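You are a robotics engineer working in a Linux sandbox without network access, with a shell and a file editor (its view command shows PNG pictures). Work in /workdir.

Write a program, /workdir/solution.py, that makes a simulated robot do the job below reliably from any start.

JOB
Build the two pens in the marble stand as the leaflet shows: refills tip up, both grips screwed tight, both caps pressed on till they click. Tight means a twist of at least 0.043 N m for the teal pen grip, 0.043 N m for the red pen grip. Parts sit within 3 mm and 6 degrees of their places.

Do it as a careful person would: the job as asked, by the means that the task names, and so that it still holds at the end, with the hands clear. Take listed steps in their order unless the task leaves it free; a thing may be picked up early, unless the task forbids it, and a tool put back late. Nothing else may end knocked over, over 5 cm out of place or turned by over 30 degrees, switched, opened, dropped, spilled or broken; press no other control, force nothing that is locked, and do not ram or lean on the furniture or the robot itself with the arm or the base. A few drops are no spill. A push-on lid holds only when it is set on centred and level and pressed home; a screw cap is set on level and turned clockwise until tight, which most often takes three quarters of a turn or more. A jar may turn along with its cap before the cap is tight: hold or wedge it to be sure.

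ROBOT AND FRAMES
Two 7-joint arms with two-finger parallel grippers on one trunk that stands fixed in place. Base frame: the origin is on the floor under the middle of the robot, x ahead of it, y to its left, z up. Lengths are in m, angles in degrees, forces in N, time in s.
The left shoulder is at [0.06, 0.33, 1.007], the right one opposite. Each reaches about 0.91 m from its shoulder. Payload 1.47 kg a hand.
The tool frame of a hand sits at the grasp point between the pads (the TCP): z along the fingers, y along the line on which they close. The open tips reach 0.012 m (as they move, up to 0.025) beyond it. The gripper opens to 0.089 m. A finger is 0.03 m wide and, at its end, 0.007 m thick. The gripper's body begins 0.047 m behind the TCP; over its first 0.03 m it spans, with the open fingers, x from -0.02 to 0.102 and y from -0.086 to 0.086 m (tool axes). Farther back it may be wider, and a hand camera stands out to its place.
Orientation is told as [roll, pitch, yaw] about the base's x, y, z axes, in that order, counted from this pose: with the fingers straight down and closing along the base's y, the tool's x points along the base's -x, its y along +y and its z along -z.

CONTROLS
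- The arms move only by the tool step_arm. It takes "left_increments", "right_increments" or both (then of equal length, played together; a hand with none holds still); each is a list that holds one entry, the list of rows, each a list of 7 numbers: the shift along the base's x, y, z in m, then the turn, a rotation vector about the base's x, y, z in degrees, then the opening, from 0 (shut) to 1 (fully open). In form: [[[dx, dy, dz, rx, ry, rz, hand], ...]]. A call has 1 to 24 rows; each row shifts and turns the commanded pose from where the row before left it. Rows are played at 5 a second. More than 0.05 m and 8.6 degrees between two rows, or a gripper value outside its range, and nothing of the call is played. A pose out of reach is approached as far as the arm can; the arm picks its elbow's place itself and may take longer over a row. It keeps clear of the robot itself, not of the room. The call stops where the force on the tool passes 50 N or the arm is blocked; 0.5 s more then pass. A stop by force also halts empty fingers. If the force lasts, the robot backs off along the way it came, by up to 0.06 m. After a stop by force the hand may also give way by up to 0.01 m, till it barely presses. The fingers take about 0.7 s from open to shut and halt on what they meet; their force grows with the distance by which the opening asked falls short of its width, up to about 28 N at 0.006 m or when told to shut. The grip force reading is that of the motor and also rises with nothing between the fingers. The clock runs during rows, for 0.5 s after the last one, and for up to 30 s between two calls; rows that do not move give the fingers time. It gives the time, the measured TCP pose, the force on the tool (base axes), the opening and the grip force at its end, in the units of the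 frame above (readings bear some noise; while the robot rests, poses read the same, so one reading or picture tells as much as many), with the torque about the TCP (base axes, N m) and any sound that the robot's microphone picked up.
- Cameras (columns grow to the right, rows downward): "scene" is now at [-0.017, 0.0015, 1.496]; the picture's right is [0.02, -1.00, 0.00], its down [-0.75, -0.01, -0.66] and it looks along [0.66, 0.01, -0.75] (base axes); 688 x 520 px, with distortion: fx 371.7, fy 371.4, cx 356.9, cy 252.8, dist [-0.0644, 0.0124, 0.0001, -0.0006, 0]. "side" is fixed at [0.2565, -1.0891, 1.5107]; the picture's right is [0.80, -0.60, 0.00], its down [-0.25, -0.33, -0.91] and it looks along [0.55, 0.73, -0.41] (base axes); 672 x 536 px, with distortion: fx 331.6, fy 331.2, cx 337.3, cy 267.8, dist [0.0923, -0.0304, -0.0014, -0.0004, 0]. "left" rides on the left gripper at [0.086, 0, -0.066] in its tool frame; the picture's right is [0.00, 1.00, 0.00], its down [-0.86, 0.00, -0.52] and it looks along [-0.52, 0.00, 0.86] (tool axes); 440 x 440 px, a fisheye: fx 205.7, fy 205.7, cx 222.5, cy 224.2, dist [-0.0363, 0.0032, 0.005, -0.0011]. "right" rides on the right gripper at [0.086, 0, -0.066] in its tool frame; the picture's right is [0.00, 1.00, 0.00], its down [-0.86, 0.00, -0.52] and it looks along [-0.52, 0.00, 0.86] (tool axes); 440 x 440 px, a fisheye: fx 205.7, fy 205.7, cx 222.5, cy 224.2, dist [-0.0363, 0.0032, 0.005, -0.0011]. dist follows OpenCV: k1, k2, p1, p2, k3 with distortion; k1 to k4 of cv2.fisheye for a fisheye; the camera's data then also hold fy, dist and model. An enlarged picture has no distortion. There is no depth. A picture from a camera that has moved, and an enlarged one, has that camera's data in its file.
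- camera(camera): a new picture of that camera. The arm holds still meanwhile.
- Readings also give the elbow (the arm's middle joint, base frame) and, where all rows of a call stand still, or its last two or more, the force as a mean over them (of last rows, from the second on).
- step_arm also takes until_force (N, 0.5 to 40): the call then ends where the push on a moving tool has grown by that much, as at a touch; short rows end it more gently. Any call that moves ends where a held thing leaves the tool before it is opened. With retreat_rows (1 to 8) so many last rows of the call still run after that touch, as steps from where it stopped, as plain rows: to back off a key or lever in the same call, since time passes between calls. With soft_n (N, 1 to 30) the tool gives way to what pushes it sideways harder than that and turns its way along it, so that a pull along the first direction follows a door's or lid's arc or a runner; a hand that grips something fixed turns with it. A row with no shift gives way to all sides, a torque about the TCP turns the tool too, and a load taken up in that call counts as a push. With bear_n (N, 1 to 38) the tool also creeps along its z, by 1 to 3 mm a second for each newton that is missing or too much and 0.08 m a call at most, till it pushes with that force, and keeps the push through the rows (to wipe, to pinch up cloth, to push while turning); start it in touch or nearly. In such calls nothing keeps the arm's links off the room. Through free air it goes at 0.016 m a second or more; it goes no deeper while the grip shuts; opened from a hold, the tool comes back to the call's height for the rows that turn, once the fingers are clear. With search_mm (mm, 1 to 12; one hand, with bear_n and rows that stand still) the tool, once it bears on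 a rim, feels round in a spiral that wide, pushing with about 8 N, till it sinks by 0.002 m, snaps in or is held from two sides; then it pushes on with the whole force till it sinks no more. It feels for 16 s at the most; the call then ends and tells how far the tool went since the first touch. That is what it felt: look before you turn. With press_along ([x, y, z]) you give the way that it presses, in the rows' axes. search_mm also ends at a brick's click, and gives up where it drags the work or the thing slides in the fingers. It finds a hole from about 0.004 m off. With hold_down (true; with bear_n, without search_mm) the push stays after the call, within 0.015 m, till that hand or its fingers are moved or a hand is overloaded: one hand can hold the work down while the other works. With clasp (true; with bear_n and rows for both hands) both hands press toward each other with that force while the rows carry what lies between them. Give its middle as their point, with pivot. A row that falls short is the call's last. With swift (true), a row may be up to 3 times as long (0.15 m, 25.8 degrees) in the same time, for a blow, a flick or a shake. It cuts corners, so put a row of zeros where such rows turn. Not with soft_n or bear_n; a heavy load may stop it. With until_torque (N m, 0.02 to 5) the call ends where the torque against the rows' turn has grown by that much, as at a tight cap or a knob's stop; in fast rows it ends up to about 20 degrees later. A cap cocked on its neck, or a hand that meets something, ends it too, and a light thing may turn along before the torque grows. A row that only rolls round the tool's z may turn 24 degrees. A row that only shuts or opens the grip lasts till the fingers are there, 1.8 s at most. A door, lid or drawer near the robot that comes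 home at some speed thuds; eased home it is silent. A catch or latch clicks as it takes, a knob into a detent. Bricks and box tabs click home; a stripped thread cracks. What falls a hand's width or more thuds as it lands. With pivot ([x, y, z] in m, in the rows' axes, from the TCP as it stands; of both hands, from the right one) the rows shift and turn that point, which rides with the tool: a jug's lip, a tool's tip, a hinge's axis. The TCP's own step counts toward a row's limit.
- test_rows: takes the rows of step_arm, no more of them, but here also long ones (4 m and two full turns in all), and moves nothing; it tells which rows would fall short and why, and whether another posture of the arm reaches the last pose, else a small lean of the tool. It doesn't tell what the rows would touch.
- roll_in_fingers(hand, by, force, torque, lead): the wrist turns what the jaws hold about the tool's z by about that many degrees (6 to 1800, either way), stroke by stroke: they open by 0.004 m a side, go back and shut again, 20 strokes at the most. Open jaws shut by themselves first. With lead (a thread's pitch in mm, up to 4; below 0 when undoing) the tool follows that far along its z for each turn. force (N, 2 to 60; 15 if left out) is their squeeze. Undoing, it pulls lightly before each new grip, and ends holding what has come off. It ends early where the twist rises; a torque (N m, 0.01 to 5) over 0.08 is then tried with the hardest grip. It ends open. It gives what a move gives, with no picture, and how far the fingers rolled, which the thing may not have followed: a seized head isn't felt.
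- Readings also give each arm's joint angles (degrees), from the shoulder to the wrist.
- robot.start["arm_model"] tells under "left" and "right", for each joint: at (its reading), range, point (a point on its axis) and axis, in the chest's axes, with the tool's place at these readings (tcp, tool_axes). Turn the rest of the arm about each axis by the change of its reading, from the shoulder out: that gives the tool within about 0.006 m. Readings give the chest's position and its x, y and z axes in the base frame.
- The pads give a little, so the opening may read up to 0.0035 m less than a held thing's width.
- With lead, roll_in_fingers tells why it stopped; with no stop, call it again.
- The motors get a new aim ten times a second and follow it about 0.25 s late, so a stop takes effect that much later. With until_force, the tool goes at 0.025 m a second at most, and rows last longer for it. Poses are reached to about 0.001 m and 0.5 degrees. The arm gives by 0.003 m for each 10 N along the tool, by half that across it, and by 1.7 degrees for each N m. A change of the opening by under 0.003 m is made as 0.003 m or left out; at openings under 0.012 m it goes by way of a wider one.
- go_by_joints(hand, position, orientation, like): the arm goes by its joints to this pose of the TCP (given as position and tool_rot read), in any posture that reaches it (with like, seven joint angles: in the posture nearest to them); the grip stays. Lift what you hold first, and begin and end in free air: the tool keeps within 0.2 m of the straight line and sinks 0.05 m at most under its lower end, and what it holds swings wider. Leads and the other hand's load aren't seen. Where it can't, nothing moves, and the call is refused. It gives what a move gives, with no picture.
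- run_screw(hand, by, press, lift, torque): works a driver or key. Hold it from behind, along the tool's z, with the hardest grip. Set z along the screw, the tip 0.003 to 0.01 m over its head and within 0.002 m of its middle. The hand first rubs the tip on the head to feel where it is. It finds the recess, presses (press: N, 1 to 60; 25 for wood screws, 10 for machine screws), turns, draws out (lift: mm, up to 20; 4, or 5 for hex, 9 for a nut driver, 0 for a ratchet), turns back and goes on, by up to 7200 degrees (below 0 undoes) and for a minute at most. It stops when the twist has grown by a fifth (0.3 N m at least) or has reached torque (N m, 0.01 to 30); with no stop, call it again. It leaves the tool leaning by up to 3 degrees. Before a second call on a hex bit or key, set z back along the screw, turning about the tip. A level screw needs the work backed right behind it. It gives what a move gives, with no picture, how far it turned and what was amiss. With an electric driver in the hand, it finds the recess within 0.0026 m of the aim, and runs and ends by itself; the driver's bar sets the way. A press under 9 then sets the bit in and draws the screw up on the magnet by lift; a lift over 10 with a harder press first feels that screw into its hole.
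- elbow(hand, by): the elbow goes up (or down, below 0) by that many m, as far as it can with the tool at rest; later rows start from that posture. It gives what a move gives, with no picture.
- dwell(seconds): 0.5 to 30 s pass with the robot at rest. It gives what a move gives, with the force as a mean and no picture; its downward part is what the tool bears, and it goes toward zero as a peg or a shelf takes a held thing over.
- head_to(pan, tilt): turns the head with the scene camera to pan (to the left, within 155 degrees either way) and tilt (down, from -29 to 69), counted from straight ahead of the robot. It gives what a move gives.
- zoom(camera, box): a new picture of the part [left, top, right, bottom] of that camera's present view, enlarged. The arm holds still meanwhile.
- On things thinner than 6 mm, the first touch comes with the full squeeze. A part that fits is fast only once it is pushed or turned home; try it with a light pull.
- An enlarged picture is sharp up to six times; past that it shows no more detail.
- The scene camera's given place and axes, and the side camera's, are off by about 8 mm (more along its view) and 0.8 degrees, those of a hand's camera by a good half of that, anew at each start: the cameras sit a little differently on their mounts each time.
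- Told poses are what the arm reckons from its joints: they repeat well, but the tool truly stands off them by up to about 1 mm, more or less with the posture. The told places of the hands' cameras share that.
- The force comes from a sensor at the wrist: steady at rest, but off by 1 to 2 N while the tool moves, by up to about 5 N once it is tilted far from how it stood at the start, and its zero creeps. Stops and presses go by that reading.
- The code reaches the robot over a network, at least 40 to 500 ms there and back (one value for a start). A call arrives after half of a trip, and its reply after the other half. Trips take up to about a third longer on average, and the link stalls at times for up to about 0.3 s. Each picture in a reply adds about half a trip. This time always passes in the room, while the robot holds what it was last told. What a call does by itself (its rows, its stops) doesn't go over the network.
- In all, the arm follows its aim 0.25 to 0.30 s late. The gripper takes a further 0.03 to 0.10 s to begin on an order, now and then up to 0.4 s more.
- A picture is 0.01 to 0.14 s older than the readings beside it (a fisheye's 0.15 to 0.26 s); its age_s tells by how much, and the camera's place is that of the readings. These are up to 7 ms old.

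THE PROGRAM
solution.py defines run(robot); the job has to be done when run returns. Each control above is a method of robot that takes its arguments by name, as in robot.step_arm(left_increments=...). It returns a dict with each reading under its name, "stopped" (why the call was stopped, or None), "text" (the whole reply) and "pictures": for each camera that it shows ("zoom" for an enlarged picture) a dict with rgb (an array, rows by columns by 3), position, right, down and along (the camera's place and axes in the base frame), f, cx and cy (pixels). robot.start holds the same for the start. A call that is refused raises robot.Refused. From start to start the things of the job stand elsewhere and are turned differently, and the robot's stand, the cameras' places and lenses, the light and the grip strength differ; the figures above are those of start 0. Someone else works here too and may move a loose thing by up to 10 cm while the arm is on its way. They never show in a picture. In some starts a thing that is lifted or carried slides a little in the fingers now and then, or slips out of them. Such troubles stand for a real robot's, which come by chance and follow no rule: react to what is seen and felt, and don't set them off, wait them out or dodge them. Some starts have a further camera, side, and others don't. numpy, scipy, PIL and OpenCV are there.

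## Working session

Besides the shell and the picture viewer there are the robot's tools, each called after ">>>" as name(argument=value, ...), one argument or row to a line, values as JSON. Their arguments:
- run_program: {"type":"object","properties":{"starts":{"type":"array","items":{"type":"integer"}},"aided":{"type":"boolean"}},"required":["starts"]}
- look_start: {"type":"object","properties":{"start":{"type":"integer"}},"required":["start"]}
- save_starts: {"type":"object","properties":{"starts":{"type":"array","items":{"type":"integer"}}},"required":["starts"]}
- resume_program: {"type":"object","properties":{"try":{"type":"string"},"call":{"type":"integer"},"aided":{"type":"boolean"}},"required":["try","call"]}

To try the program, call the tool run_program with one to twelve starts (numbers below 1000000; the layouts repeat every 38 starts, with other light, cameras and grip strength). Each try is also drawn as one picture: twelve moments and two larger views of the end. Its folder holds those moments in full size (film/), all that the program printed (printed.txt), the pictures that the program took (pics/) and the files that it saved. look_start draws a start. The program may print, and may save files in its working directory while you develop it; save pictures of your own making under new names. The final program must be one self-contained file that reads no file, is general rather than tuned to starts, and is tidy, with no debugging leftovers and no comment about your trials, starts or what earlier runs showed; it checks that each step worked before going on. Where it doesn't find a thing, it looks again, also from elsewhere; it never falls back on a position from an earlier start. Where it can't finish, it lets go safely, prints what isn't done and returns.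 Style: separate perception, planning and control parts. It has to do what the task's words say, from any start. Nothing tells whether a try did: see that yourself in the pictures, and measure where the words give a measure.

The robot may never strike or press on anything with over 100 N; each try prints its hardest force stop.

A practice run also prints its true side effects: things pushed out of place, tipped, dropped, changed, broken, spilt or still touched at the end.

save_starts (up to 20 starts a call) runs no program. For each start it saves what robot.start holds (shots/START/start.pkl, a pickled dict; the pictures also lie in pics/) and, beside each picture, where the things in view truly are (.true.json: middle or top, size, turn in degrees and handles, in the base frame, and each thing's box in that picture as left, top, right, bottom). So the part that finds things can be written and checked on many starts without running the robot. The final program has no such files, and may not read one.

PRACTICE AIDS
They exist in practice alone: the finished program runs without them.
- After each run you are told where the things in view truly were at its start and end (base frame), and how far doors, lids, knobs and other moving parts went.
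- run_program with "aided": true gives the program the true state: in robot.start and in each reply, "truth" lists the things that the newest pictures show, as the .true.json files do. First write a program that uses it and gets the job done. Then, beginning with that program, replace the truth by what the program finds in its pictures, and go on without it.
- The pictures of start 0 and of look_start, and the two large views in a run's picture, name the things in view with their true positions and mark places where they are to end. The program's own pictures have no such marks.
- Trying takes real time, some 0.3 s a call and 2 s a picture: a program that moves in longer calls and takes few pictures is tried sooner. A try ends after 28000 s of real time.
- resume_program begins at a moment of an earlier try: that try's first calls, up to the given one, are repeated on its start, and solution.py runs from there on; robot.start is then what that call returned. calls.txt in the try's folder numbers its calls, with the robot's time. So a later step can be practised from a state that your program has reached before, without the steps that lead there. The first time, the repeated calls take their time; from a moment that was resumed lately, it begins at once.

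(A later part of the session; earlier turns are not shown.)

```bash
cd /workdir && cat src/30_vision.py src/45_closeup.py
```

```text
# ======================================================================================
# Perception: pictures and the fitting of shapes to their edges
# ======================================================================================

def sample(image, pixels):
    """Bilinear samples of an image at pixels of any leading shape; zero outside."""
    flat = np.asarray(pixels, np.float32).reshape(-1, 2)
    padded = np.zeros((-(-len(flat) // 1024) * 1024, 2), np.float32)
    padded[:len(flat)] = flat
    values = cv2.remap(image, padded.reshape(-1, 1024, 2), None, cv2.INTER_LINEAR)
    return values.reshape(len(padded), -1)[:len(flat)].reshape(*np.shape(pixels)[:-1], -1)


class View:
    """An undistorted picture from a hand camera, with the camera's and the tool's poses."""

    def __init__(self, rgb, f, centre, camera, tool, opening):
        self.rgb, self.f, self.centre = rgb.astype(np.float32), f, np.array(centre)
        self.camera, self.tool, self.opening = camera, tool, opening
        self.size = np.array(rgb.shape[1::-1])
        self._slopes = {}

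    def project(self, points):
        local = (points - self.camera.p) @ self.camera.R
        return self.centre + self.f * local[..., :2] / np.maximum(local[..., 2:], 1e-3)

    def at_height(self, pixels, height):
        plane = (np.asarray(pixels, float) - self.centre) / self.f
        rays = np.concatenate([plane, np.ones_like(plane[..., :1])], -1) @ self.camera.R.T
        return self.camera.p + rays * (height - self.camera.p[2]) / rays[..., 2:]

    def pixel_size(self, point):
        return float((point - self.camera.p) @ self.camera.axis / self.f)

    @cached_property
    def tints(self):
        """For each colour that matters, how much each pixel has it, from 0 to 1."""
        smooth = cv2.GaussianBlur(self.rgb, (0, 0), 0.8)
        r, g, b = np.moveaxis(smooth / (smooth.max(axis=2, keepdims=True) + 12), 2, 0)
        return {'teal': ramp(np.minimum(g, b) - r - 0.6 * abs(g - b), 0.15, 0.35),
                'red': ramp(r - np.maximum(g, b) - 1.2 * np.maximum(g - b, 0), 0.12, 0.32),
                'blue': ramp(b - np.maximum(r, g) - np.maximum(g - r, 0), 0.08, 0.22),
                'wood': ramp(np.minimum(r - g, g - b), 0.03, 0.08) * ramp(g, 0.5, 0.6)}

    def slopes(self, blur):
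        """Colour gradients along columns and rows, scaled so that a step reads as its height."""
        if blur not in self._slopes:
            smooth = cv2.GaussianBlur(np.sqrt(self.rgb + 4), (0, 0), blur)
            gain = 2.5 * np.hypot(blur, 1.0) / 8
            self._slopes[blur] = [gain * cv2.Sobel(smooth, cv2.CV_32F, *d) for d in ((1, 0), (0, 1))]
        return self._slopes[blur]

    def contrast(self, pixels, normals, blur):
        """Colour steps across and along the edges that have these normals."""
        return steps_across(*(sample(slope, pixels) for slope in self.slopes(blur)), normals)

    def normals(self, points, tangents):
        along = unit(self.project(points + 1e-4 * tangents) - self.project(points))
        return along[..., ::-1] * [1, -1]

    def shows(self, points, solids=()):
        """Which points lie in the picture, hidden neither by the hand nor by (shape, pose)s."""
        pixels = self.project(points)
        seen = np.all((pixels > 3) & (pixels < self.size - 4), axis=-1)
        toward_eye = unit(self.camera.p - points)[:, None]
        steps = np.r_[np.arange(0.0006, 0.012, 0.0006), np.arange(0.012, 0.14, 0.002)]
        rays = points[:, None] + steps[:, None] * toward_eye
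        for shape, pose in solids:
            local = pose.inverse(rays)
            near = np.all((local > shape.skin.min(axis=0)) & (local < shape.skin.max(axis=0)), axis=-1)
            near[near] = shape.contains(local[near])
            seen &= ~near.any(axis=1)
        steps = np.arange(0.04, 0.17, 0.003)
        before = steps < np.linalg.norm(points - self.camera.p, axis=-1)[:, None] + 0.001
        gaps = box_distances(self.tool.inverse(self.camera.p - steps[:, None] * toward_eye), gripper_boxes(self.opening)[:7])
        return seen & ~((gaps.min(axis=-1) < 0.0008) & before).any(axis=1)


def steps_across(gx, gy, normals):
    nx, ny = (normals[..., k:k + 1].astype(np.float32) for k in (0, 1))
    return np.linalg.norm(gx * nx + gy * ny, axis=-1), np.linalg.norm(gy * nx - gx * ny, axis=-1)


def edge_merit(across, along):
    """From 0 to 1: how clearly there is an edge that runs the expected way."""
    return np.maximum(across - 1.5 * along, 0) / (across + 1.0)


@dataclass(frozen=True)
class Freedom:
    """A way in which a pose is uncertain: a shift along, or a turn about, a direction."""
    direction: np.ndarray
    span: float             # how far to search, to both sides; zero leaves it to the refinement
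    sigma: float            # the expected error
    pivot: np.ndarray = None


def shifts(span, sigma=None):
    return [Freedom(d, span, sigma or span) for d in (EX, EY)]


def displace(points, freedoms, amounts):
    """Points moved by rows of amounts, one for each freedom: turns first, then shifts."""
    amounts = np.atleast_2d(amounts)
    moved = np.broadcast_to(points, (len(amounts),) + points.shape)
    shift = np.zeros((len(amounts), 3))
    for freedom, amount in zip(freedoms, amounts.T):
        if freedom.pivot is None:
            shift += np.outer(amount, freedom.direction)
        elif amount.any():
            rotations = turn(np.outer(amount, freedom.direction))
            moved = freedom.pivot + (moved - freedom.pivot) @ rotations.transpose(0, 2, 1)
    return moved + shift[:, None]


def displaced_pose(pose, freedoms, amounts):
    frame = displace(pose(np.vstack([np.zeros(3), np.eye(3)])), freedoms, amounts)[0]
    return Pose(frame[0], (frame[1:] - frame[0]).T)


@dataclass
class Fit:
    pose: Pose
    quality: float          # the share of the expected edges that were found
    matches: list           # for each view: (view, points in the shape's frame, pixels, normals)


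def visible_edges(view, shape, pose, solids):
    points, tangents = shape.edges(pose.inverse(view.camera.p), max(0.0006, 2 * view.pixel_size(pose.p)))
    points, tangents = pose(points), tangents @ pose.R.T
    seen = view.shows(points, [(shape, pose), *solids])
    return points[seen], view.normals(points[seen], tangents[seen])


def visible_paint(view, shape, pose, solids):
    points = pose(shape.paint(pose.inverse(view.camera.p)))
    return points[view.shows(points, solids)]


def tint_of(views, shape, pose, colour, solids=()):
    """How much of a colour a part's painted bands show, from 0 to 1."""
    seen = [(view, visible_paint(view, shape, pose, solids)) for view in views]
    values = [sample(view.tints[colour], view.project(points)) for view, points in seen if len(points)]
    return float(np.vstack(values).mean()) if values else 0.0


def search_grid(views, points, freedoms):
    """A grid over the freedoms' spans, and its pitch in pixels."""
    moves = [max(np.linalg.norm(view.project(displace(points, [f], [f.span])[0]) - view.project(points), axis=1).max()
                 for view in views) for f in freedoms]
    pitch = 2.0
    while np.prod([2 * np.round(move / pitch) + 1 for move in moves]) > 9000:
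        pitch += 0.5
    counts = [int(np.round(move / pitch)) for move in moves]
    axes = [np.arange(-count, count + 1) * f.span / max(count, 1) for f, count in zip(freedoms, counts)]
    return np.array(list(itertools.product(*axes))), pitch


def search_pose(views, shape, guess, freedoms, solids, colour):
    """The best pose on a grid over the freedoms' spans, and the grid's pitch in pixels."""
    edges = [(view, *visible_edges(view, shape, guess, solids)) for view in views]
    edges = [(view, points[::1 + len(points) // 120], normals[::1 + len(points) // 120])
             for view, points, normals in edges if len(points) >= 8]
    if not edges:
        return guess, 3.0
    grid, pitch = search_grid([view for view, _, _ in edges], edges[0][1], freedoms)
    scores = -0.01 * ((grid / [f.sigma for f in freedoms]) ** 2).sum(axis=1)
    for view, points, normals in edges:
        paint = visible_paint(view, shape, guess, solids) if colour else ()
        for first in range(0, len(grid), 2000):
            chunk = slice(first, first + 2000)
            pixels = view.project(displace(points, freedoms, grid[chunk]))
            scores[chunk] += edge_merit(*view.contrast(pixels, normals, max(1.2, 0.5 * pitch))).mean(axis=1)
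            if len(paint):
                pixels = view.project(displace(paint, freedoms, grid[chunk]))
                scores[chunk] += 0.4 * sample(view.tints[colour], pixels).mean(axis=(1, 2))
    return displaced_pose(guess, freedoms, grid[np.argmax(scores)]), pitch


def match_edges(view, points, normals, reach):
    """For each edge point the pixel of a clear step within reach, and whether there is one."""
    offsets = np.arange(-reach - 1, reach + 1.01, 0.5)
    pixels = view.project(points)
    across, along = view.contrast(pixels[:, None] + offsets[:, None] * normals[:, None], normals[:, None], 1.0)
    middle = across[:, 1:-1]
    peaks = (middle >= across[:, :-2]) & (middle > across[:, 2:]) & (middle > 1.5 * along[:, 1:-1]) & (middle > 0.45)
    merit = peaks * np.sqrt(middle) * np.exp(-0.5 * (offsets[1:-1] / reach) ** 2)
    best, rows = merit.argmax(axis=1), np.arange(len(points))
    before, peak, after = (across[rows, best + k] for k in range(3))
    refined = offsets[best + 1] + 0.25 * (before - after) / np.minimum(before - 2 * peak + after, -1e-6)
    found = merit[rows, best] > 0
    return pixels + np.where(found, refined, 0)[:, None] * normals, found


def fit_shape(views, shape, guess, freedoms, solids=(), colour=None):
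    """Fits a shape's edges to the views: a grid search, then a robust refinement."""
    pose, pitch = search_pose(views, shape, guess, freedoms, solids, colour)
    sigmas = np.array([f.sigma for f in freedoms])
    so_far = np.zeros(len(freedoms))
    fit = Fit(pose, 0.0, [])
    for reach in (pitch + 1.5, 2.5, 2.0):
        matches, expected = [], 0
        for view in views:
            points, normals = visible_edges(view, shape, pose, solids)
            expected += len(points)
            if len(points):
                pixels, found = match_edges(view, points, normals, reach)
                matches.append((view, points[found], pixels[found], normals[found]))
        if sum(len(match[1]) for match in matches) < 12:
            return Fit(pose, 0.0, [])
        here = [f if f.pivot is None else replace(f, pivot=pose(guess.inverse(f.pivot))) for f in freedoms]

        def misses(x):
            return np.concatenate([((view.project(displace(points, here, x * sigmas)[0]) - pixels) * normals).sum(axis=1)
                                   for view, points, pixels, normals in matches])

        def residuals(x):
            miss = misses(x)
            return np.r_[miss / (1 + miss ** 2) ** 0.25, 3 * (x + so_far)]

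        x = least_squares(residuals, np.zeros(len(freedoms)), max_nfev=10).x
        local = [(view, pose.inverse(points), pixels, normals) for view, points, pixels, normals in matches]
        pose, so_far = displaced_pose(pose, here, x * sigmas), so_far + x
        fit = Fit(pose, float((abs(misses(x)) < 1.5).sum() / max(expected, 24)), local)
    return fit


def calibrate_camera(fits):
    """Solves for the camera's offset on its mount from views of fixed things.

    fits holds one list of Fits for each thing, all made with the same, uncorrected mount.
    Gives the correction in the camera's frame, the things' places and the scatter in pixels."""
    def unpack(x):
        places = [np.r_[x[7 + 2 * k:9 + 2 * k], x[6]] * 0.001 + start for k, start in enumerate(starts)]
        return Pose(x[:3] * 0.001, turn(x[3:6])), places

    def residuals(x):
        correction, places = unpack(x)
        rows = []
        for place, thing in zip(places, fits):
            for fit in thing:
                view, points, pixels, normals = fit.matches[0]
                local = (view.camera @ correction).inverse(Pose(place, fit.pose.R)(points))
                miss = ((view.centre + view.f * local[:, :2] / local[:, 2:] - pixels) * normals).sum(axis=1)
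                common = normals @ np.linalg.lstsq(normals, miss, rcond=None)[0]
                rows.append((miss - common + 0.12 * common) / np.sqrt(len(miss)) / 0.15)
        return np.concatenate(rows + [x[:3] / 8, x[3:6] / 0.6])

    height = np.mean([fit.pose.p[2] for thing in fits for fit in thing])
    starts = [np.r_[np.mean([fit.pose.p[:2] for fit in thing], axis=0), height] for thing in fits]
    solution = least_squares(residuals, np.zeros(7 + 2 * len(fits)))
    return (*unpack(solution.x), float(np.sqrt(2 * solution.cost / sum(map(len, fits)))))


# ======================================================================================
# Perception: measuring from close by
# ======================================================================================

def find_sockets(view, stand):
    """Fits of both sockets in one view of a camera that may be a little off its told place."""
    ray = unit(stand.at(STAND_TOP) - view.camera.p)
    stand = fit_shape([view], STAND, stand, shifts(0.016) + [Freedom(ray, 0.02, 0.02), Freedom(UP, 0, 3, stand.p)]).pose
    guesses = [stand @ upright(SOCKET_PLACES[colour] + STAND_TOP * UP) for colour in COLOURS]
    return [fit_shape([view], SOCKET, guess, shifts(0.003, 0.008) + [Freedom(unit(guess.p - view.camera.p), 0.006, 0.02)])
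            for guess in guesses]


def refind(view, scene, part, span):
    """The pose of a loose part that is about where it was last seen, or None."""
    shape = BARREL_TOP if part.kind is BARRELS and part.stands else part.kind.shape
    freedoms = shifts(span) + [Freedom(UP, 0, 0.0004)]
    if part.kind is BARRELS or not part.stands:
        freedoms.append(Freedom(UP, 6, 8, part.middle))
    fit = fit_shape([view], shape, part.pose, freedoms, scene.solids([part]))
    return fit.pose if fit.quality > 0.5 else None


def find_in_hand(views, kind, guess, solids):
    """The pose of a held, upright part, which may have slid or swung between the pads."""
    tool = views[0].tool
    across, forward = tool.R[:, 1], unit(np.cross(UP, tool.R[:, 1]))
    pivot = guess.at(guess.inverse(tool.at(0.012))[2])
    swinging = 2.0 if kind.shape.length > 0.04 else 0.5
    always = [Freedom(across, 0.0012, 0.001), Freedom(forward, 0, 0.5, pivot)]
    always += [Freedom(UP, 0, 2, pivot)] if kind is BARRELS else []
    firm, slid = (fit_shape(views, kind.shape, guess, always + freedoms, solids) for freedoms in (
        [Freedom(forward, 0.0015, 0.002), Freedom(UP, 0, 0.0002), Freedom(across, swinging, swinging, pivot)],
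        [Freedom(forward, 0.003, 0.002), Freedom(UP, 0.012, 0.006), Freedom(across, 8, 5, pivot)]))
    fit = firm if firm.quality > slid.quality - 0.06 else slid
    return fit.pose if fit.quality > 0.45 else None


def find_pen(view, scene, colour, feature, solids):
    """Where a pen's axis passes through its socket, its barrel's top or its ring, or None."""
    height = {SOCKET: STAND_TOP - SOCKET_FLOOR, BARREL_TOP: 0.0, RING: RINGS.seat}[feature]
    guess = scene.in_pen(colour, height)
    own = [part for part in scene.pens[colour] if part.kind.shape.body == feature.body]
    freedoms = shifts(0.004) + [Freedom(UP, 0, 0.0003)] + ([Freedom(UP, 4, 4, guess.p)] if feature is BARREL_TOP else [])
    fit = fit_shape([view], feature, guess, freedoms, scene.solids(own) + list(solids))
    return fit.pose.p - height * UP if fit.quality > 0.45 else None


def find_on_pen(view, scene, colour, kind):
    """How high the foot of a part stands in a pen, or None if it isn't seen there."""
    feature = {BARRELS: SOCKET, RINGS: BARREL_TOP, REFILLS: BARREL_TOP}.get(kind, RING)
    expected = scene.in_pen(colour, kind.seat)
    own = [part for part in scene.pens[colour] if part.kind is kind]
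    floor = find_pen(view, scene, colour, feature, [] if own else [(kind.shape, expected)])
    if floor is None:
        return None
    guess = Pose(floor + (kind.seat + 0.003) * UP, expected.R)
    sideways = unit(np.cross(UP, guess.p - view.camera.p))
    freedoms = [Freedom(UP, 0.007, 0.02), Freedom(sideways, 0.001, 0.001)]
    freedoms += [Freedom(UP, 4, 4, guess.p)] if kind is BARRELS else []
    fit = fit_shape([view], kind.shape, guess, freedoms, scene.solids(own))
    return fit.pose.p[2] - floor[2] if fit.quality > 0.45 else None


def find_clip(view, cap, colour):
    """The heading of the clip of an upright cap; if none is seen, it is on the far side."""
    toward_eye = heading(view.camera.p - cap.p)
    options = []
    for yaw in toward_eye + np.arange(-110, 111, 2):
        pose = upright(cap.p, yaw)
        points, normals = visible_edges(view, CLIP, pose, ())
        bar = pose([(CLIP_BAR.high[0], 0, z) for z in np.linspace(0.016, 0.040, 12)])
        tints = [sample(view.tints[tint], view.project(bar)).mean() for tint in (colour, 'wood')]
        if len(points) > 12:
            merit = edge_merit(*view.contrast(view.project(points), normals, 1.2)).mean()
            options.append((0.4 * tints[0] - 0.2 * tints[1] - merit, pose))
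    cost, pose = cheapest(options)
    fit = fit_shape([view], CLIP, pose, [Freedom(UP, 0, 4, pose.p)])
    return fit.pose.yaw if cost < -0.3 and fit.quality > 0.5 else toward_eye + 180
```

```bash
cd /workdir && cat src/40_survey.py src/50_kinematics.py
```

```text
# ======================================================================================
# Perception: finding things on the table
# ======================================================================================

PITCH = 0.001               # what a pixel of an overhead view covers on the table


def overhead_view(tiles, low, high, table):
    """Joins pictures from one place into a white-balanced one that looks straight down."""
    eye = tiles[0].camera.p
    columns, rows = np.round((np.array(high) - low)[::-1] / PITCH).astype(int)
    view = View(np.zeros((rows, columns, 3)), (eye[2] - table) / PITCH, (np.array(high) - eye[:2])[::-1] / PITCH,
                Pose(eye, np.array([-EY, -EX, -UP]).T), tiles[0].tool, tiles[0].opening)
    ground = view.at_height(np.dstack(np.meshgrid(np.arange(columns), np.arange(rows))), table)
    total = np.zeros((rows, columns, 1), np.float32)
    for tile in tiles:
        pixels = tile.project(ground)
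        inside = np.minimum(pixels - 1, tile.size - 2 - pixels).min(axis=2, keepdims=True)
        weight = (ramp(inside, 0, 30) ** 2 * (tile.f / 500) ** 4).astype(np.float32)
        rgb = sample(tile.rgb, pixels)
        shared = ((weight > 0) & (total > 0))[..., 0]
        if shared.sum() > 200:
            rgb *= np.median((view.rgb[shared] + 1) / (rgb[shared] + 1), axis=0)
        total += weight
        view.rgb += (rgb - view.rgb) * weight / np.maximum(total, 1e-12)
    colours = view.rgb[total[..., 0] > 0][::7]
    for _ in range(2):
        greyish = np.ptp(colours, axis=1) / (colours.max(axis=1) + 1)
        gain = 130 / np.median(colours[greyish <= np.percentile(greyish, 60)], axis=0)
        colours, view.rgb = colours * gain, view.rgb * gain.astype(np.float32)
    return view


def peaks(scores, count, floor, spacing):
    """Pixels of the highest local maxima."""
    highest = cv2.dilate(scores, np.ones((spacing, spacing), np.uint8))
    rows, columns = np.nonzero((scores >= highest) & (scores > floor))
    return np.c_[columns, rows][np.argsort(-scores[rows, columns])[:count]]


def annulus(inner, outer):
    reach = np.arange(-int(outer) - 1, int(outer) + 2)
    radius = np.hypot(*np.meshgrid(reach, reach))
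    kernel = ((radius >= inner) & (radius <= outer)).astype(np.float32)
    return kernel / kernel.sum()


def disc(width):
    return cv2.getStructuringElement(cv2.MORPH_ELLIPSE, (2 * int(width / 2 / PITCH) + 1,) * 2)


def cover(view, solids, grow=0.003):
    """Which pixels these (shape, pose)s fill."""
    mask = np.zeros(view.rgb.shape[:2], np.uint8)
    for shape, pose in solids:
        points = LEAFLET_SHEET if shape is LEAFLET else shape.skin
        cv2.fillConvexPoly(mask, cv2.convexHull(view.project(pose(points)).astype(np.int32)), 1)
    return cv2.dilate(mask, disc(2 * grow)) > 0


def blobs(mask, least):
    """The pixels of each connected patch of at least so many, the largest first."""
    count, labels, stats, _ = cv2.connectedComponentsWithStats(mask.astype(np.uint8))
    order = [k for k in np.argsort(-stats[:, cv2.CC_STAT_AREA]) if k and stats[k, cv2.CC_STAT_AREA] >= least]
    return [np.argwhere(labels == k)[:, ::-1].astype(np.float32) for k in order[:8]]


def best_fit(fits, floor):
    return max((fit for fit in fits if fit.quality > floor), key=lambda fit: fit.quality, default=None)


def find_stand(views, table):
    """The stand's pose, from a teal and a red collar that lie the right way apart."""
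    fits = []
    for view in views:
        scale = 1 / view.pixel_size(np.r_[view.camera.p[:2], table + STAND_TOP])
        collars = []
        for colour in COLOURS:
            inner, outer = (cv2.filter2D(view.tints[colour], -1, annulus(a * scale, b * scale))
                            for a, b in ((0.010, 0.014), (0.017, 0.021)))
            collars.append(view.at_height(peaks(inner - outer, 3, 0.25, 15), table + STAND_TOP))
        for teal, red in itertools.product(*collars):
            if abs(apart(teal, red) - 0.090) < 0.012:
                guess = upright((teal + red) / 2 - STAND_TOP * UP, heading(teal - red) - 90)
                fits.append(fit_shape([view], STAND, guess, shifts(0.004) + [
                    Freedom(unit(guess.p - view.camera.p), 0.03, 0.03), Freedom(UP, 3, 5, guess.p)]))
    fit = best_fit(fits, 0.5)
    return fit and fit.pose


def find_leaflet(views, stand):
    """The leaflet that stands behind the stand."""
    guess = stand @ upright([0.085, 0.02, 0])
    fit = fit_shape(views, LEAFLET, guess, [Freedom(stand.R[:, 0], 0.04, 0.06), Freedom(stand.R[:, 1], 0.1, 0.15),
                                            Freedom(UP, 12, 20, guess.p)], [(STAND, stand)])
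    return fit.pose if fit.quality > 0.5 else None


def find_slab(views, shape, table, solids):
    """A wooden rack or board, from a patch of wood of about its size."""
    block = shape.body[0]
    area = np.prod((np.array(block.high) - block.low)[:2]) / PITCH ** 2
    fits = []
    for view in views:
        wood = (view.tints['wood'] > 0.5) & (view.rgb.max(axis=2) > 130) | (view.tints['teal'] + view.tints['red'] > 0.5)
        wood = cv2.morphologyEx((wood & ~cover(view, solids)).astype(np.uint8), cv2.MORPH_CLOSE, disc(0.011))
        for pixels in blobs(cv2.morphologyEx(wood, cv2.MORPH_OPEN, disc(0.045)), 0.45 * area):
            middle, sides, angle = cv2.minAreaRect(pixels)
            place = view.at_height(middle, table + block.high[2]) - block.high[2] * UP
            if len(pixels) < 1.8 * area and not any(apart(place, fit.pose.p) < 0.02 and fit.quality > 0.7 for fit in fits):
                for yaw in (wrap(-angle, 180), wrap(90 - angle, 180)):
                    fits.append(fit_shape(views, shape, upright(place, yaw),
                                          shifts(0.016, 0.03) + [Freedom(UP, 6, 12, place)], solids))
    fit = best_fit(fits, 0.6)
    return fit and fit.pose


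def ring_places(view, hidden):
    """Pixels round which the edges run in a circle as wide as a ring."""
    gx, gy = view.slopes(1.0)
    radius = RING_BAND.r0 / PITCH
    scores = np.zeros(view.rgb.shape[:2], np.float32)
    for angle in range(0, 180, 15):
        normal = level(angle)[:2]
        merit = edge_merit(*steps_across(gx, gy, normal))
        for reach in (-radius, radius, -0.78 * radius, 0.78 * radius):
            scores += cv2.warpAffine(merit, np.c_[np.eye(2), reach * normal], tuple(view.size)) / 48
    return peaks(scores * ~hidden, 4, 0.22, 13)


def colour_places(view, colour, hidden, least):
    """The middle pixel and the long direction of each patch of a colour."""
    mask = cv2.morphologyEx(((view.tints[colour] > 0.5) & ~hidden).astype(np.uint8), cv2.MORPH_CLOSE, disc(0.007))
    places = []
    for pixels in blobs(mask, least):
        column, row = np.linalg.eigh(np.cov(pixels.T))[1][:, 1]
        places.append((pixels.mean(axis=0), np.array([row, column, 0])))
    return places


def taken_up(scene, view):
    """The pixels of an overhead view that are off the table or show something known."""
    parts = [(shape, pose) for shape, pose in scene.solids() if shape not in (STAND, RACK, BOARD)]
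    collars = [(SOCKET, scene.in_pen(colour, STAND_TOP - SOCKET_FLOOR)) for colour in COLOURS]
    return cover(view, parts + collars + ([(LEAFLET, scene.leaflet)] if scene.leaflet else []))


def resting(scene, kind, pose):
    """The pose, brought down on to what the part rests on if it is about level with that."""
    stands = pose.axis[2] > 0.8
    middle = pose.at(kind.shape.length / 2)
    height = scene.support(middle) + (kind.shape.length / 2 if stands else kind.radius)
    if abs(middle[2] - height) > 0.003 or not (stands or abs(pose.axis[2]) < 0.08):
        return pose
    flat = pose if stands else pose.turned(swing(pose.axis, pose.axis * [1, 1, 0]), middle)
    return flat.shifted((height - middle[2]) * UP)


def fit_loose(views, kind, colour, guess, solids):
    """Fits a part in the first view, and then its height and slope in all views."""
    middle = guess.at(kind.shape.length / 2)
    spin = [] if guess.axis[2] > 0.8 and kind is not BARRELS else [Freedom(UP, 16, 20, middle)]
    pose = fit_shape(views[:1], kind.shape, guess, shifts(0.006, 0.01) + spin, solids, colour).pose
    middle = pose.at(kind.shape.length / 2)
    ray = unit(middle - views[0].camera.p)
    freedoms = shifts(0.001, 0.003) + [Freedom(ray, 0.014, 0.012)]
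    if guess.axis[2] < 0.8:
        freedoms += [Freedom(UP, 0, 5, middle), Freedom(unit(np.cross(ray, pose.axis)), 20, 20, middle)]
    return fit_shape(views, kind.shape, pose, freedoms, solids, colour)


def guesses_for(scene, kind, view, pixel, direction):
    """Ways in which a part may lie or stand so that its colour shows at a pixel."""
    band = kind.shape.painted[0]
    along, support = (band.z0 + band.z1) / 2, scene.support(view.at_height(pixel, scene.table + 0.015))
    middle = view.at_height(pixel, support + kind.radius)
    on_a_flat = upright(np.zeros(3), 90 if kind is BARRELS else 0)
    return ([lying(middle - along * axis, axis) @ on_a_flat for axis in (direction, -direction)]
            + [upright(view.at_height(pixel, support + along) - along * UP)])


def identify(scene, views, colour, candidates):
    """The best of the (kind, guess) candidates as a Part, or None if none of them fits."""
    options = []
    for kind, guess in candidates:
        fit = fit_loose(views, kind, colour, guess, scene.solids())
        tint = tint_of(views, kind.shape, fit.pose, colour, scene.solids()) if colour else 1.0
        if fit.quality > 0.45 and tint > 0.25:
            options.append((-fit.quality - 0.3 * tint, Part(kind, colour if kind.coloured else None, resting(scene, kind, fit.pose))))
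    best = cheapest(options)


def find_racked(scene, views):
    """The parts that stand in the rack."""
    slots = [Part(kind, None, scene.rack @ upright([kind.slot[0], y, kind.slot[1]]))
             for kind in KINDS if kind.slot for y in RACK_COLUMNS]
    found = []
    for part in slots:
        shape = part.kind.shape
        solids = scene.solids() + [(other.kind.shape, other.pose) for other in slots if other is not part]
        fits = [fit_shape([view], shape, part.pose, shifts(0.002, 0.003), solids) for view in views]
        tints = {colour: max(tint_of([view], shape, fit.pose, colour, solids) for view, fit in zip(views, fits))
                 for colour in COLOURS}
        colour = max(tints, key=tints.get) if part.kind.coloured else None
        if max(fit.quality for fit in fits) > 0.5 and scene.missing(part.kind, colour) > 0:
            found.append(Part(part.kind, colour, part.pose))
    return found


def find_loose(scene, view, close_up):
    """Adds the missing parts that an overhead view shows to the scene."""
    def add(colour, candidates, reach):
        place = candidates[0][1].at(candidates[0][0].shape.length / 2)
        if all(apart(place, part.middle) > 0.01 for part in scene.loose):
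            part = identify(scene, close_up(place, reach), colour, candidates)
            scene.loose += [part] if part else []

    for colour in COLOURS:
        for pixel, direction in colour_places(view, colour, taken_up(scene, view), 60):
            kinds = [kind for kind in KINDS if kind.coloured and scene.missing(kind, colour) > 0]
            if kinds:
                add(colour, [(kind, guess) for kind in kinds for guess in guesses_for(scene, kind, view, pixel, direction)],
                    0.015 + max(kind.shape.length for kind in kinds) / 2)
    for pixel in ring_places(view, taken_up(scene, view)) if scene.missing(RINGS) > 0 else ():
        if scene.missing(RINGS) > 0:
            support = scene.support(view.at_height(pixel, scene.table + 0.015))
            add(None, [(RINGS, upright(view.at_height(pixel, support + RING_BAND.z1) - RING_BAND.z1 * UP))], 0.02)
    for pixel, _ in colour_places(view, 'blue', taken_up(scene, view), 6):
        if scene.missing(REFILLS) > 0:
            guess = guesses_for(scene, REFILLS, view, pixel, EX)[0]
            fit = fit_shape([view], REFILL, guess, shifts(0.002) + [Freedom(UP, 180, 1e4, guess.at(0.003))], scene.solids())
            if fit.quality > 0.4:
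                add('blue', [(REFILLS, fit.pose)], 0.075)


def survey(scene, views, close_up):
    """Finds the leaflet, rack, board and loose parts anew in overhead views.

    close_up(place, reach) gives enlarged views of a place, the steepest first."""
    scene.loose = []
    scene.leaflet = find_leaflet(views, scene.stand)
    known = [(STAND, scene.stand)] + ([(LEAFLET, scene.leaflet)] if scene.leaflet else [])
    scene.rack = find_slab(views, RACK, scene.table, known)
    scene.board = find_slab(views, BOARD, scene.table, known + ([(RACK, scene.rack)] if scene.rack else []))
    if scene.rack:
        scene.loose += find_racked(scene, close_up(scene.rack.at(0.06), 0.09))
    for view in views:
        find_loose(scene, view, close_up)


# ======================================================================================
# Planning: the arms' reach and postures
# ======================================================================================

@dataclass
class Posture:
    """How an arm stands for a tool pose when its elbow is up."""
    elbow: np.ndarray
    stretch: float          # from the shoulder to the wrist
    bend: float             # of the wrist, downward
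    twist: float            # of the forearm
    roll: float             # of the tool


class ArmModel:
    """The geometry of one arm, from the model that the robot tells."""

    def __init__(self, start, side):
        model = start['arm_model'][side]
        chest = Pose(np.array(start['chest position'], float), np.array(start['chest axes'], float).T)
        points = chest(model['point'])
        self.side = side
        self.shoulder, elbow, wrist = points[1], points[3], points[5]
        self.upper, self.fore = np.linalg.norm(elbow - self.shoulder), np.linalg.norm(wrist - elbow)
        self.crook = 90 - abs(angle_between(chest.R @ model['axis'][4], wrist - elbow) - 90)
        wrist = (chest @ Pose(np.array(model['tcp']), np.array(model['tool_axes']).T)).inverse(wrist)
        self.wrist_back, self.wrist_offset = -wrist[2], np.hypot(*wrist[:2])

    def spare_reach(self, tool):
        """By how much the arm is short of full stretch at a tool pose."""
        shoulder = tool.inverse(self.shoulder)
        return self.upper + self.fore - np.hypot(shoulder[2] + self.wrist_back, np.hypot(*shoulder[:2]) - self.wrist_offset)

    def bearing(self, point):
        return heading(point - self.shoulder)

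    def within_reach(self, tool, spare=0.012):
        """The pose, drawn in toward the shoulder as far as needed."""
        for _ in range(4):
            tool = tool.shifted(min(self.spare_reach(tool) - spare, 0) * level(self.bearing(tool.p)))
        return tool

    def posture(self, tool):
        back = tool.at(-self.wrist_back)
        outward = level(self.bearing(tool.p))
        for _ in range(4):
            wrist = back - self.wrist_offset * outward
            stretch = np.linalg.norm(wrist - self.shoulder)
            along, across = (wrist - self.shoulder) / stretch, level(self.bearing(wrist) + 90)
            out = min((self.upper ** 2 - self.fore ** 2 + stretch ** 2) / (2 * stretch), self.upper)
            elbow = self.shoulder + out * along + np.sqrt(self.upper ** 2 - out ** 2) * np.cross(along, across)
            forearm = turn(across * self.crook) @ unit(wrist - elbow)
            hinge = unit(np.cross(forearm, tool.axis) + 1e-6 * across)
            sign = np.sign(hinge @ across)
            outward = sign * np.cross(tool.axis, hinge)
        return Posture(elbow, stretch, sign * angle_between(forearm, tool.axis),
                       angle_between(sign * hinge, across), angle_between(outward, tool.R[:, 0]))

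    def strain(self, tool):
        """How awkward a tool pose is for the arm: near 0 when easy, infinite when ruled out."""
        spare = self.spare_reach(tool)
        if spare < 0.006:
            return np.inf
        posture = self.posture(tool)
        if posture.stretch < 0.22 or posture.roll > 160 or posture.twist > 75:
            return np.inf
        return float(3 * ramp(-spare, -0.035, 0) ** 2 + 3 * ramp(-posture.stretch, -0.33, -0.22) ** 2
                     + 2 * ramp(-abs(posture.bend), -22, 0) + (posture.twist / 50) ** 2 + (posture.roll / 150) ** 2)
```

```bash
cd /workdir && cat src/60_planning.py src/70_control.py
```

```text
# ======================================================================================
# Planning: routes through the air
# ======================================================================================

def attitude(arm, tool):
    """A tool's lean across and along the arm's plane, and its roll from that plane."""
    axes = turn(-UP * arm.bearing(tool.p)) @ tool.R
    lean = swing(-UP, axes[:, 2])
    return np.r_[turn_vector(lean)[:2], heading((lean.T @ axes)[:, 0])]


def with_attitude(arm, point, angles):
    return Pose(np.array(point, float), turn(UP * arm.bearing(point)) @ turn([*angles[:2], 0]) @ tool_axes(angles[2], 0))


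def in_plane(arm, point, tilt, roll=0.0):
    """A tool pose that leans straight away from the shoulder."""
    return with_attitude(arm, point, (0, -tilt, roll))


def traverse(arm, start, goal):
    """Poses from one to another that keep the tool's roll in range, and that straighten the
    wrist only with the tool in the arm's plane, where that doesn't wind the forearm up."""
    def stations(tool):
        angles = attitude(arm, tool)
        detour = [angles * [0, 1, 0], np.array([0, -20, 0])] if arm.posture(tool).bend < 12 else []
        return [np.r_[tool.p, a] for a in [angles] + detour]

    poses, way = [start], stations(start) + stations(goal)[::-1]
    for a, b in zip(way[:-1], way[1:]):
        count = int(max(np.linalg.norm((b - a)[:3]) / 0.035, np.linalg.norm((b - a)[3:]) / 7)) + 1
        poses += [with_attitude(arm, s[:3], s[3:]) for s in np.linspace(a, b, count + 1)[1:]]
    return poses


def aloft(scene, arm, tool, opening, load=()):
    """The pose, moved as needed to be above all things, off the leaflet and within reach."""
    boxes = gripper_boxes(opening)
    lowest = tool(np.vstack([box_corners(boxes), *load]))[:, 2].min()
    tool = arm.within_reach(tool.shifted(UP * max(scene.ceiling() + 0.022 - lowest, 0)))
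    while box_distances(tool.inverse(scene.leaflet_sheet()), boxes).min() < 0.02:
        tool = tool.shifted(-0.008 * EX)
    return tool


def climb(arm, low, high):
    """Poses from a low one to one above it, which go straight up as long as the reach allows."""
    spare = min(arm.spare_reach(low), 0.012)
    heights = np.linspace(0, high.p[2] - low.p[2], 2 + int((high.p[2] - low.p[2]) / 0.03))[1:]
    bend = [np.r_[(high.p - low.p)[:2], 0] * ramp(h, 0.6 * heights[-1], heights[-1] + 1e-6) for h in heights]
    return [low] + [arm.within_reach(low.shifted(h * UP + b), spare) for h, b in zip(heights, bend)] + [high]


def route(scene, arm, start, goal, opening, load=()):
    """The legs of a way up, across and down; load holds points of a held part in the tool frame."""
    height = max(aloft(scene, arm, tool, opening, load).p[2] for tool in (start, goal))
    ends = [tool.shifted(UP * (height - tool.p[2])) for tool in (start, goal)]
    across = [aloft(scene, arm, tool, opening, load) for tool in traverse(arm, *ends)]
    return [climb(arm, start, across[0]), across, climb(arm, goal, across[-1])[::-1]]


def viewpoint(scene, arm, target, opening):
    """A tool pose aloft from which the camera sees a point at a slant, best from the front."""
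    options = []
    for side, tilt in itertools.product((0, -30, 30, -60, 60), (30, 20)):
        eye = target - 0.14 * level(side)
        tool = in_plane(arm, eye - (in_plane(arm, eye, tilt) @ CAMERA_MOUNT).p + eye, tilt)
        tool = aloft(scene, arm, Pose(np.r_[tool.p[:2], target[2]], tool.R), opening)
        camera = tool @ CAMERA_MOUNT
        off_axis = angle_between(camera.axis, target - camera.p)
        options.append((min(arm.strain(tool), 20) + abs(side) / 30 + max(off_axis - 45, 0) / 5, tool))
    return cheapest(options)[1]


# ======================================================================================
# Planning: grasps, placings and sweeps
# ======================================================================================

MARGINS = np.array([0.001, 0.002, 0.003, 0.003, 0.004, 0.004, 0.004, 0.005, 0.005, 0.005, 0.005, 0.008])
TIP_HEIGHT = 0.0013         # of the finger tips over what a low part lies on
STANDING_TILTS = {30: 0.0, 22: 0.1, 14: 0.3, 37: 0.4, 45: 1.0, 5: 1.0}      # each with its drawback
LYING_TILTS = {90: 0.0, 78: 0.3, 66: 0.8, 54: 1.6, 102: 1.0, 112: 2.0}
FINGER_GAPS = {0.007: 0.0, 0.0045: 0.5, 0.0027: 1.5}


class Surroundings:
    """What the hand has to keep clear of at one place."""

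    def __init__(self, scene, place, floor, without):
        points = scene.obstacles(without)
        near = np.linalg.norm((points - place)[:, :2], axis=1) < 0.3
        self.points = points[near & (points[:, 2] > floor + 0.001)]
        self.floor = floor

    def crowding(self, tool, opening):
        """Near 0 where the hand has room, infinite where it would touch something."""
        boxes = gripper_boxes(opening)
        local = tool.inverse(self.points)
        local = local[(abs(local[:, 1]) < 0.11) & (abs(local[:, 0] - 0.03) < 0.11) & (local[:, 2] < 0.05)]
        heights = tool(box_corners(boxes[1:]))[:, 2].reshape(len(boxes) - 1, -1).min(axis=1) - self.floor
        slack = (np.minimum(box_distances(local, boxes).min(axis=0, initial=1), np.r_[1, heights]) - MARGINS).min()
        return np.inf if slack < 0 else 2.5 * float(ramp(-slack, -0.007, 0)) ** 2


def low_corner(kind):
    """The corner of the pads, in the tool frame, that is lowest when they hold a part upright."""
    return np.array([-PAD_HALF_WIDTH, 0, tip_reach(kind.widths[0])])


def standing_grasp(kind, azimuth, tilt, hold):
    """The tool's pose in the frame of an upright part; the pads' contact begins just above hold."""
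    axes = tool_axes(azimuth, tilt)
    behind = min(PAD_HALF_WIDTH, 0.002 / np.tan(np.radians(max(tilt, 1))))
    return Pose(hold * UP - behind * level(azimuth) - axes @ low_corner(kind), axes)


def lying_grasp(kind, tilt, hold, depth):
    """The tool's pose in the frame of a lying part, whose x points down, for a tool that has
    this tilt once the part is upright. None if the pads would hardly reach the part."""
    axes, slope = tool_axes(0, tilt), np.tan(np.radians(abs(90 - tilt)))
    along_tip, along_side = min(depth / max(slope, 1e-6), 2 * PAD_HALF_WIDTH), depth * slope
    reach = (along_tip + along_side) / 2
    if min(hold + reach, kind.shape.length - 0.002) - max(hold - reach, 0) < 0.005:
        return None
    sign = 1 if tilt <= 90 else -1
    corner = np.array([depth, 0, hold + sign * (along_tip - along_side) / 2])
    return Pose(corner - axes @ (low_corner(kind) * [-sign, 1, 1]), axes)


def grasp_families(part):
    """Yields (drawback, tool poses); the poses of a family hold the part in the same way."""
    kind = part.kind
    if part.stands:
        frame = upright(part.middle - UP * kind.shape.length / 2, part.pose.yaw)
        azimuths = range(0, 360, 60 if kind is BARRELS else 12)
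        for (rank, hold), (tilt, drawback) in itertools.product(enumerate(kind.standing_holds), STANDING_TILTS.items()):
            yield drawback + 0.5 * rank, [frame @ standing_grasp(kind, a, tilt, hold) for a in azimuths]
    else:
        depths = {0.0035: 0.7, kind.radius - TIP_HEIGHT: 0.0} if kind.radius > 0.008 else {kind.radius - TIP_HEIGHT: 0.0}
        for (rank, hold), tilt, depth in itertools.product(enumerate(kind.lying_holds), LYING_TILTS, depths):
            grasp = lying_grasp(kind, tilt, hold, depth)
            if grasp:
                yield LYING_TILTS[tilt] + depths[depth] + 0.2 * rank, [lying(part.pose.p, part.pose.axis) @ grasp]


def release_height(kind, held):
    """How far down in the pen the hand can bring a part that it holds like this."""
    return max(kind.seat + kind.travel, kind.pad_limit - held.inverse(low_corner(kind))[2])


def lifting_strain(arm, tool, lift):
    """The strain at a pose from which the tool also has to go straight up."""
    return arm.strain(tool) if arm.spare_reach(tool.shifted(lift * UP)) > 0.004 else np.inf


def plan_placing(scene, arm, part, held, colour):
    """(cost, yaw) for the best turn in which an arm can bring a held part into a pen, or None."""
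    kind, low = part.kind, release_height(part.kind, held)
    if low > kind.engaged - 0.001:
        return None
    seat = scene.in_pen(colour, low)
    around = Surroundings(scene, seat.p, scene.table, [part, *scene.pens[colour]])
    options = []
    for yaw in range(0, 360, 60 if kind is BARRELS else 10):
        tool = seat @ upright(np.zeros(3), yaw) @ held.inverse
        cost = lifting_strain(arm, tool, kind.entry + 0.012 - low)
        if np.isfinite(cost):
            options.append((cost + around.crowding(tool, kind.widths[1] + 0.012), yaw))
    return cheapest(options)


@dataclass
class Pick:
    side: str
    part: Part
    held: Pose              # the part's pose in the tool frame
    width: float            # the most that it measures between the pads
    gap: float              # left on either side of it as the fingers come down

    @property
    def opening(self):
        return self.width + 2 * self.gap

    @property
    def tool(self):
        return self.part.pose @ self.held.inverse


def pick_options(arm, part, tools, width, around):
    """Yields (cost, Pick) for those of the tool poses at which the arm can take the part."""
    for tool in tools:
        strain = lifting_strain(arm, tool, 0.07 if part.kind.slot else 0.03)
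        for gap, drawback in FINGER_GAPS.items() if np.isfinite(strain) else ():
            crowding = around.crowding(tool, width + 2 * gap)
            yield strain + drawback + crowding, Pick(arm.side, part, tool.inverse @ part.pose, width, gap)
            if crowding < 0.5:
                break


def surroundings_of(scene, part):
    return Surroundings(scene, part.middle, min(scene.support(part.middle), part.middle[2] - 0.002), [part])


def plan_pick(scene, arms, parts, colour):
    """The best way to take one of the parts so that the same hand can bring it into a pen."""
    best = (np.inf, None)
    for part in parts:
        around = surroundings_of(scene, part)
        for (drawback, tools), arm in itertools.product(sorted(grasp_families(part), key=lambda f: f[0]), arms):
            picking = drawback < best[0] and cheapest(pick_options(arm, part, tools, part.kind.widths[1], around))
            if picking and drawback + picking[0] < best[0]:
                placing = plan_placing(scene, arm, part, picking[1].held, colour)
                if placing and drawback + picking[0] + placing[0] < best[0]:
                    best = (drawback + picking[0] + placing[0], picking[1])
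    return best[1]


def carrying_grasps(part):
    """Yields (drawback, tool pose, width) of all grasps that will do for shifting a part."""
    kind, half_turn = part.kind, Pose(np.zeros(3), turn(UP * 180))
    for drawback, tools in grasp_families(part):
        for tool in tools + ([] if part.stands else [tools[0] @ half_turn]):
            yield drawback, tool, kind.widths[1]
    if not part.stands and 0.02 < kind.shape.length < 0.06:
        for side, tilt, offset in itertools.product((90, -90), (0, 20, -20), (0, 0.006, -0.006, 0.011, -0.011)):
            axes = tool_axes(heading(part.pose.axis) + side, tilt)
            tip = part.middle + offset * level(heading(axes[:, 0])) + (0.002 + PAD_HALF_WIDTH * abs(axes[2, 0]) - kind.radius) * UP
            yield 1 + abs(tilt) / 20 + 80 * abs(offset), Pose(tip - tip_reach(kind.shape.length) * axes[:, 2], axes), kind.shape.length


def free_places(scene, part):
    """Places on the table before the stand that have room round them, the roomiest first."""
    obstacles = scene.obstacles([part])
    places = [scene.stand([x, y, 0]) for x in np.arange(-0.18, -0.09, 0.02) for y in np.arange(-0.2, 0.13, 0.02)]
    rooms = [min(np.linalg.norm((obstacles - place)[:, :2], axis=1).min(), 0.075)
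             - 0.05 * apart(place, scene.stand([-0.14, 0, 0])) for place in places]
    return [places[k] for k in np.argsort(rooms)[::-1][:40:3]]


def plan_putting(scene, arms, side, part, held, colour):
    """A pose on the table where a hand can put a part down, to be taken on from there."""
    arm = next(arm for arm in arms if arm.side == side)
    for place, yaw in itertools.product(free_places(scene, part), (0, 45, -45, 90, -90)):
        if part.stands:
            rest = upright(place, part.pose.yaw + yaw)
        else:
            rest = lying(place + part.kind.radius * UP - level(yaw) * part.kind.shape.length / 2, level(yaw))
            rest = Pose(rest.p, rest.R @ lying(rest.p, part.pose.axis).R.T @ part.pose.R)
        tool, moved = rest @ held.inverse, replace(part, pose=rest)
        around = Surroundings(scene, place, scene.table, [part])
        if arm.strain(tool) < 4 and around.crowding(tool, 0.06) < 1 and plan_pick(scene.with_part(part, moved), arms, [moved], colour):
            return rest
    return None


def plan_shift(scene, arms, parts, colour):
    """(Pick, resting pose) to shift a part that no hand can take straight into a pen, or None."""
    for part, arm in itertools.product(parts, arms):
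        around = surroundings_of(scene, part)
        best = cheapest((drawback + cost, pick) for drawback, tool, width in carrying_grasps(part)
                        for cost, pick in pick_options(arm, part, [tool], width, around))
        rest = best and plan_putting(scene, arms, arm.side, part, best[1].held, colour)
        if rest:
            return best[1], rest
    return None


@dataclass
class Sweep:
    """A range of azimuths over which a hand can swing round a pen while it holds its top part."""
    side: str
    kind: Kind
    tilt: float
    low: float
    high: float

    def tool(self, foot, azimuth):
        return upright(foot) @ standing_grasp(self.kind, azimuth, self.tilt, self.kind.standing_holds[0])

    def stroke_for(self, clip, by):
        """The azimuth at which to grip a cap and how far to turn it, best with the pads off its clip."""
        options = []
        for azimuth in np.arange(self.low, self.high + 1, 2.0):
            part = np.clip(azimuth + by, self.low, self.high) - azimuth
            off_centre = abs(azimuth + part / 2 - (self.low + self.high) / 2)
            options.append((abs(by - part) / 25 + ramp(abs(wrap(azimuth - clip, 180)), 20, 40) + off_centre / 300, azimuth, part))
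        return cheapest(options)[1:]


def plan_sweep(scene, arms, part, colour):
    """The widest sweep round a pen, with the tool as upright as the reach allows."""
    around = Surroundings(scene, part.pose.p, scene.table, scene.pens[colour])
    options = []
    for arm, tilt in itertools.product(arms, (0, 8, 15, 22, 30, 37)):
        sweep = Sweep(arm.side, part.kind, tilt, 0, 0)
        azimuths = arm.bearing(part.pose.p) + np.arange(-120, 121, 10)
        tools = [sweep.tool(part.pose.p, azimuth) for azimuth in azimuths]
        free = [arm.spare_reach(tool) > 0.014 and arm.strain(tool) < 3.5
                and around.crowding(tool, part.kind.widths[1] + 0.012) < 1 for tool in tools]
        for is_free, group in itertools.groupby(zip(free, azimuths), key=lambda pair: pair[0]):
            span = [azimuth for _, azimuth in group]
            if is_free and len(span) > 4:
                options.append((span[0] - span[-1] + 2 * tilt, replace(sweep, low=span[0], high=span[-1])))
    best = cheapest(options)
    if not best:
        raise Trouble(f'no hand can swing round the {colour} pen')
    return best[1]


# ======================================================================================
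# Control: one hand with its camera
# ======================================================================================

class Link:
    """The robot and its latest readings."""

    def __init__(self, robot):
        self.robot = robot
        self.readings = robot.start

    def call(self, control, **arguments):
        try:
            reply = getattr(self.robot, control)(**arguments)
        except self.robot.Refused as refusal:
            raise Trouble(f'{control} was refused: {refusal}') from refusal
        if 'left_position' in reply:
            self.readings = reply
        return reply


class Hand:
    """Moves one arm and takes pictures with its camera. `aim` mirrors the commanded pose."""

    def __init__(self, link, side):
        self.link, self.side = link, side
        self.arm = ArmModel(link.readings, side)
        self.lens = link.readings['pictures'][side]
        self.correction = Pose(np.zeros(3))
        self.aim = self.pose
        self.asked = self.opening

    def reading(self, name):
        return np.array(self.link.readings[f'{self.side}_{name}'], float)

    @property
    def pose(self):
        return Pose(self.reading('position'), axes_from_told(self.reading('tool_rot')))

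    @property
    def opening(self):
        return float(self.reading('opening'))

    @property
    def force(self):
        return self.reading('contact_force')

    def play(self, poses, **options):
        """Plays poses as rows, with the opening last asked for, and gives the last reply."""
        for first in range(0, len(poses), 24):
            line = [self.aim, *poses[first:first + 24]]
            rows = [[*map(float, b.p - a.p), *map(float, turn_vector(b.R @ a.R.T)), min(self.asked / FULL_OPENING, 1.0)]
                    for a, b in zip(line[:-1], line[1:])]
            reply = self.link.call('step_arm', **{f'{self.side}_increments': [rows]}, **options)
            self.aim = self.pose if 'bear_n' in options else self.nearest_on(line) if reply['stopped'] else line[-1]
            if reply['stopped']:
                break
        return reply

    def nearest_on(self, line):
        """The pose along a line of poses that lies nearest to the tool."""
        poses = [a.toward(b, share) for a, b in zip(line[:-1], line[1:]) for share in np.linspace(0, 1, 11)]
        return min(poses, key=lambda pose: np.hypot(*(np.array(pose.gap(self.pose)) * [1, 0.001])))

    def cut(self, poses, pace, spin=8.0):
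        """Straight stretches through poses, cut into steps of at most a pace and a spin."""
        steps, last = [], self.aim
        for pose in poses:
            distance, angle = last.gap(pose)
            count = int(np.ceil(max(distance / pace, angle / spin, 1e-6)))
            steps += [last.toward(pose, (k + 1) / count) for k in range(count)]
            last = pose
        return steps

    def move(self, *poses, pace=0.025):
        """Moves through free air."""
        reply = self.play(self.cut(poses + poses[-1:], pace))
        distance, angle = self.pose.gap(poses[-1])
        if not reply['stopped'] and (distance > 0.0015 or angle > 0.7):
            self.aim = self.pose
            reply = self.play(self.cut(poses[-1:] * 2, pace))
            distance, angle = self.pose.gap(poses[-1])
        if reply['stopped'] or distance > 0.005 or angle > 2.5:
            self.aim = self.pose
            raise Trouble(f"the {self.side} hand did not arrive: {reply['stopped'] or 'it fell short'}")

    def follow(self, legs):
        """Moves along the legs of a route, and pauses at its corners so as not to cut them."""
        poses = []
        for leg in legs:
            if max(np.array(leg[0].gap(leg[-1])) / [0.0005, 0.2]) > 1:
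                poses += leg[1:] + leg[-1:]
        if poses:
            self.move(*poses[:-1], pace=0.04)

    def settle(self, goal, tolerance=0.00025, tries=6):
        """Nudges the tool until it reads within a level tolerance of the goal."""
        for _ in range(tries):
            miss = goal.p - self.pose.p
            if np.hypot(*miss[:2]) < tolerance and abs(miss[2]) < 0.0008:
                return
            self.play([self.aim.shifted(miss * [0.8, 0.8, 0.6])] * 2)

    def feel_down(self, depth, force, pace=0.002):
        """Goes down by a depth unless it meets a force first; tells whether it met one."""
        return bool(self.play(self.cut([self.aim.shifted(-depth * UP)], pace), until_force=force)['stopped'])

    def search_down(self, width):
        """Feels round in a spiral for the hole that the held part has just missed."""
        self.play([self.aim] * 3, bear_n=8, search_mm=1000 * width, press_along=[0, 0, -1])

    def grip(self, opening):
        self.asked = opening
        self.play([self.aim] * 2)

    def swing_to(self, pose, joints):
        """Goes to a pose by the joints, to take up a new posture."""
        self.link.call('go_by_joints', hand=self.side, position=pose.p.tolist(),
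                       orientation=told_from_axes(pose.R), like=[float(q) for q in joints])
        self.aim = self.pose

    def fisheye_pixels(self, points):
        local = (self.pose @ CAMERA_MOUNT @ self.correction).inverse(points)
        off_axis = np.hypot(local[:, 0], local[:, 1]) + 1e-9
        angle = np.arctan2(off_axis, local[:, 2])
        bent = angle * (1 + sum(k * angle ** (2 * n + 2) for n, k in enumerate(self.lens['dist'])))
        return np.array([self.lens['cx'], self.lens['cy']]) + local[:, :2] * (self.lens['f'] * bent / off_axis)[:, None]

    def look(self, points, margin=0.012):
        """An enlarged picture that shows these points with a margin round them."""
        points = np.atleast_2d(points)
        pixels = self.fisheye_pixels(np.vstack([points + margin * d for d in np.vstack([np.eye(3), -np.eye(3)])]))
        size = np.array(self.lens['rgb'].shape[1::-1])
        half = float(np.clip(np.ptp(pixels, axis=0).max() / 2, 34, 130))
        middle = np.clip((pixels.min(axis=0) + pixels.max(axis=0)) / 2, half, size - half)
        box = [int(round(v)) for v in (*(middle - half), *(middle + half))]
        picture = self.link.call('zoom', camera=self.side, box=box)['pictures']['zoom']
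        axes = Rotation.from_matrix(np.array([picture['right'], picture['down'], picture['along']]).T).as_matrix()
        camera = Pose(np.array(picture['position']), axes).toward(self.pose @ CAMERA_MOUNT, 0.5)
        return View(picture['rgb'], picture['f'], (picture['cx'], picture['cy']), camera @ self.correction,
                    camera @ CAMERA_MOUNT.inverse, self.opening)
```

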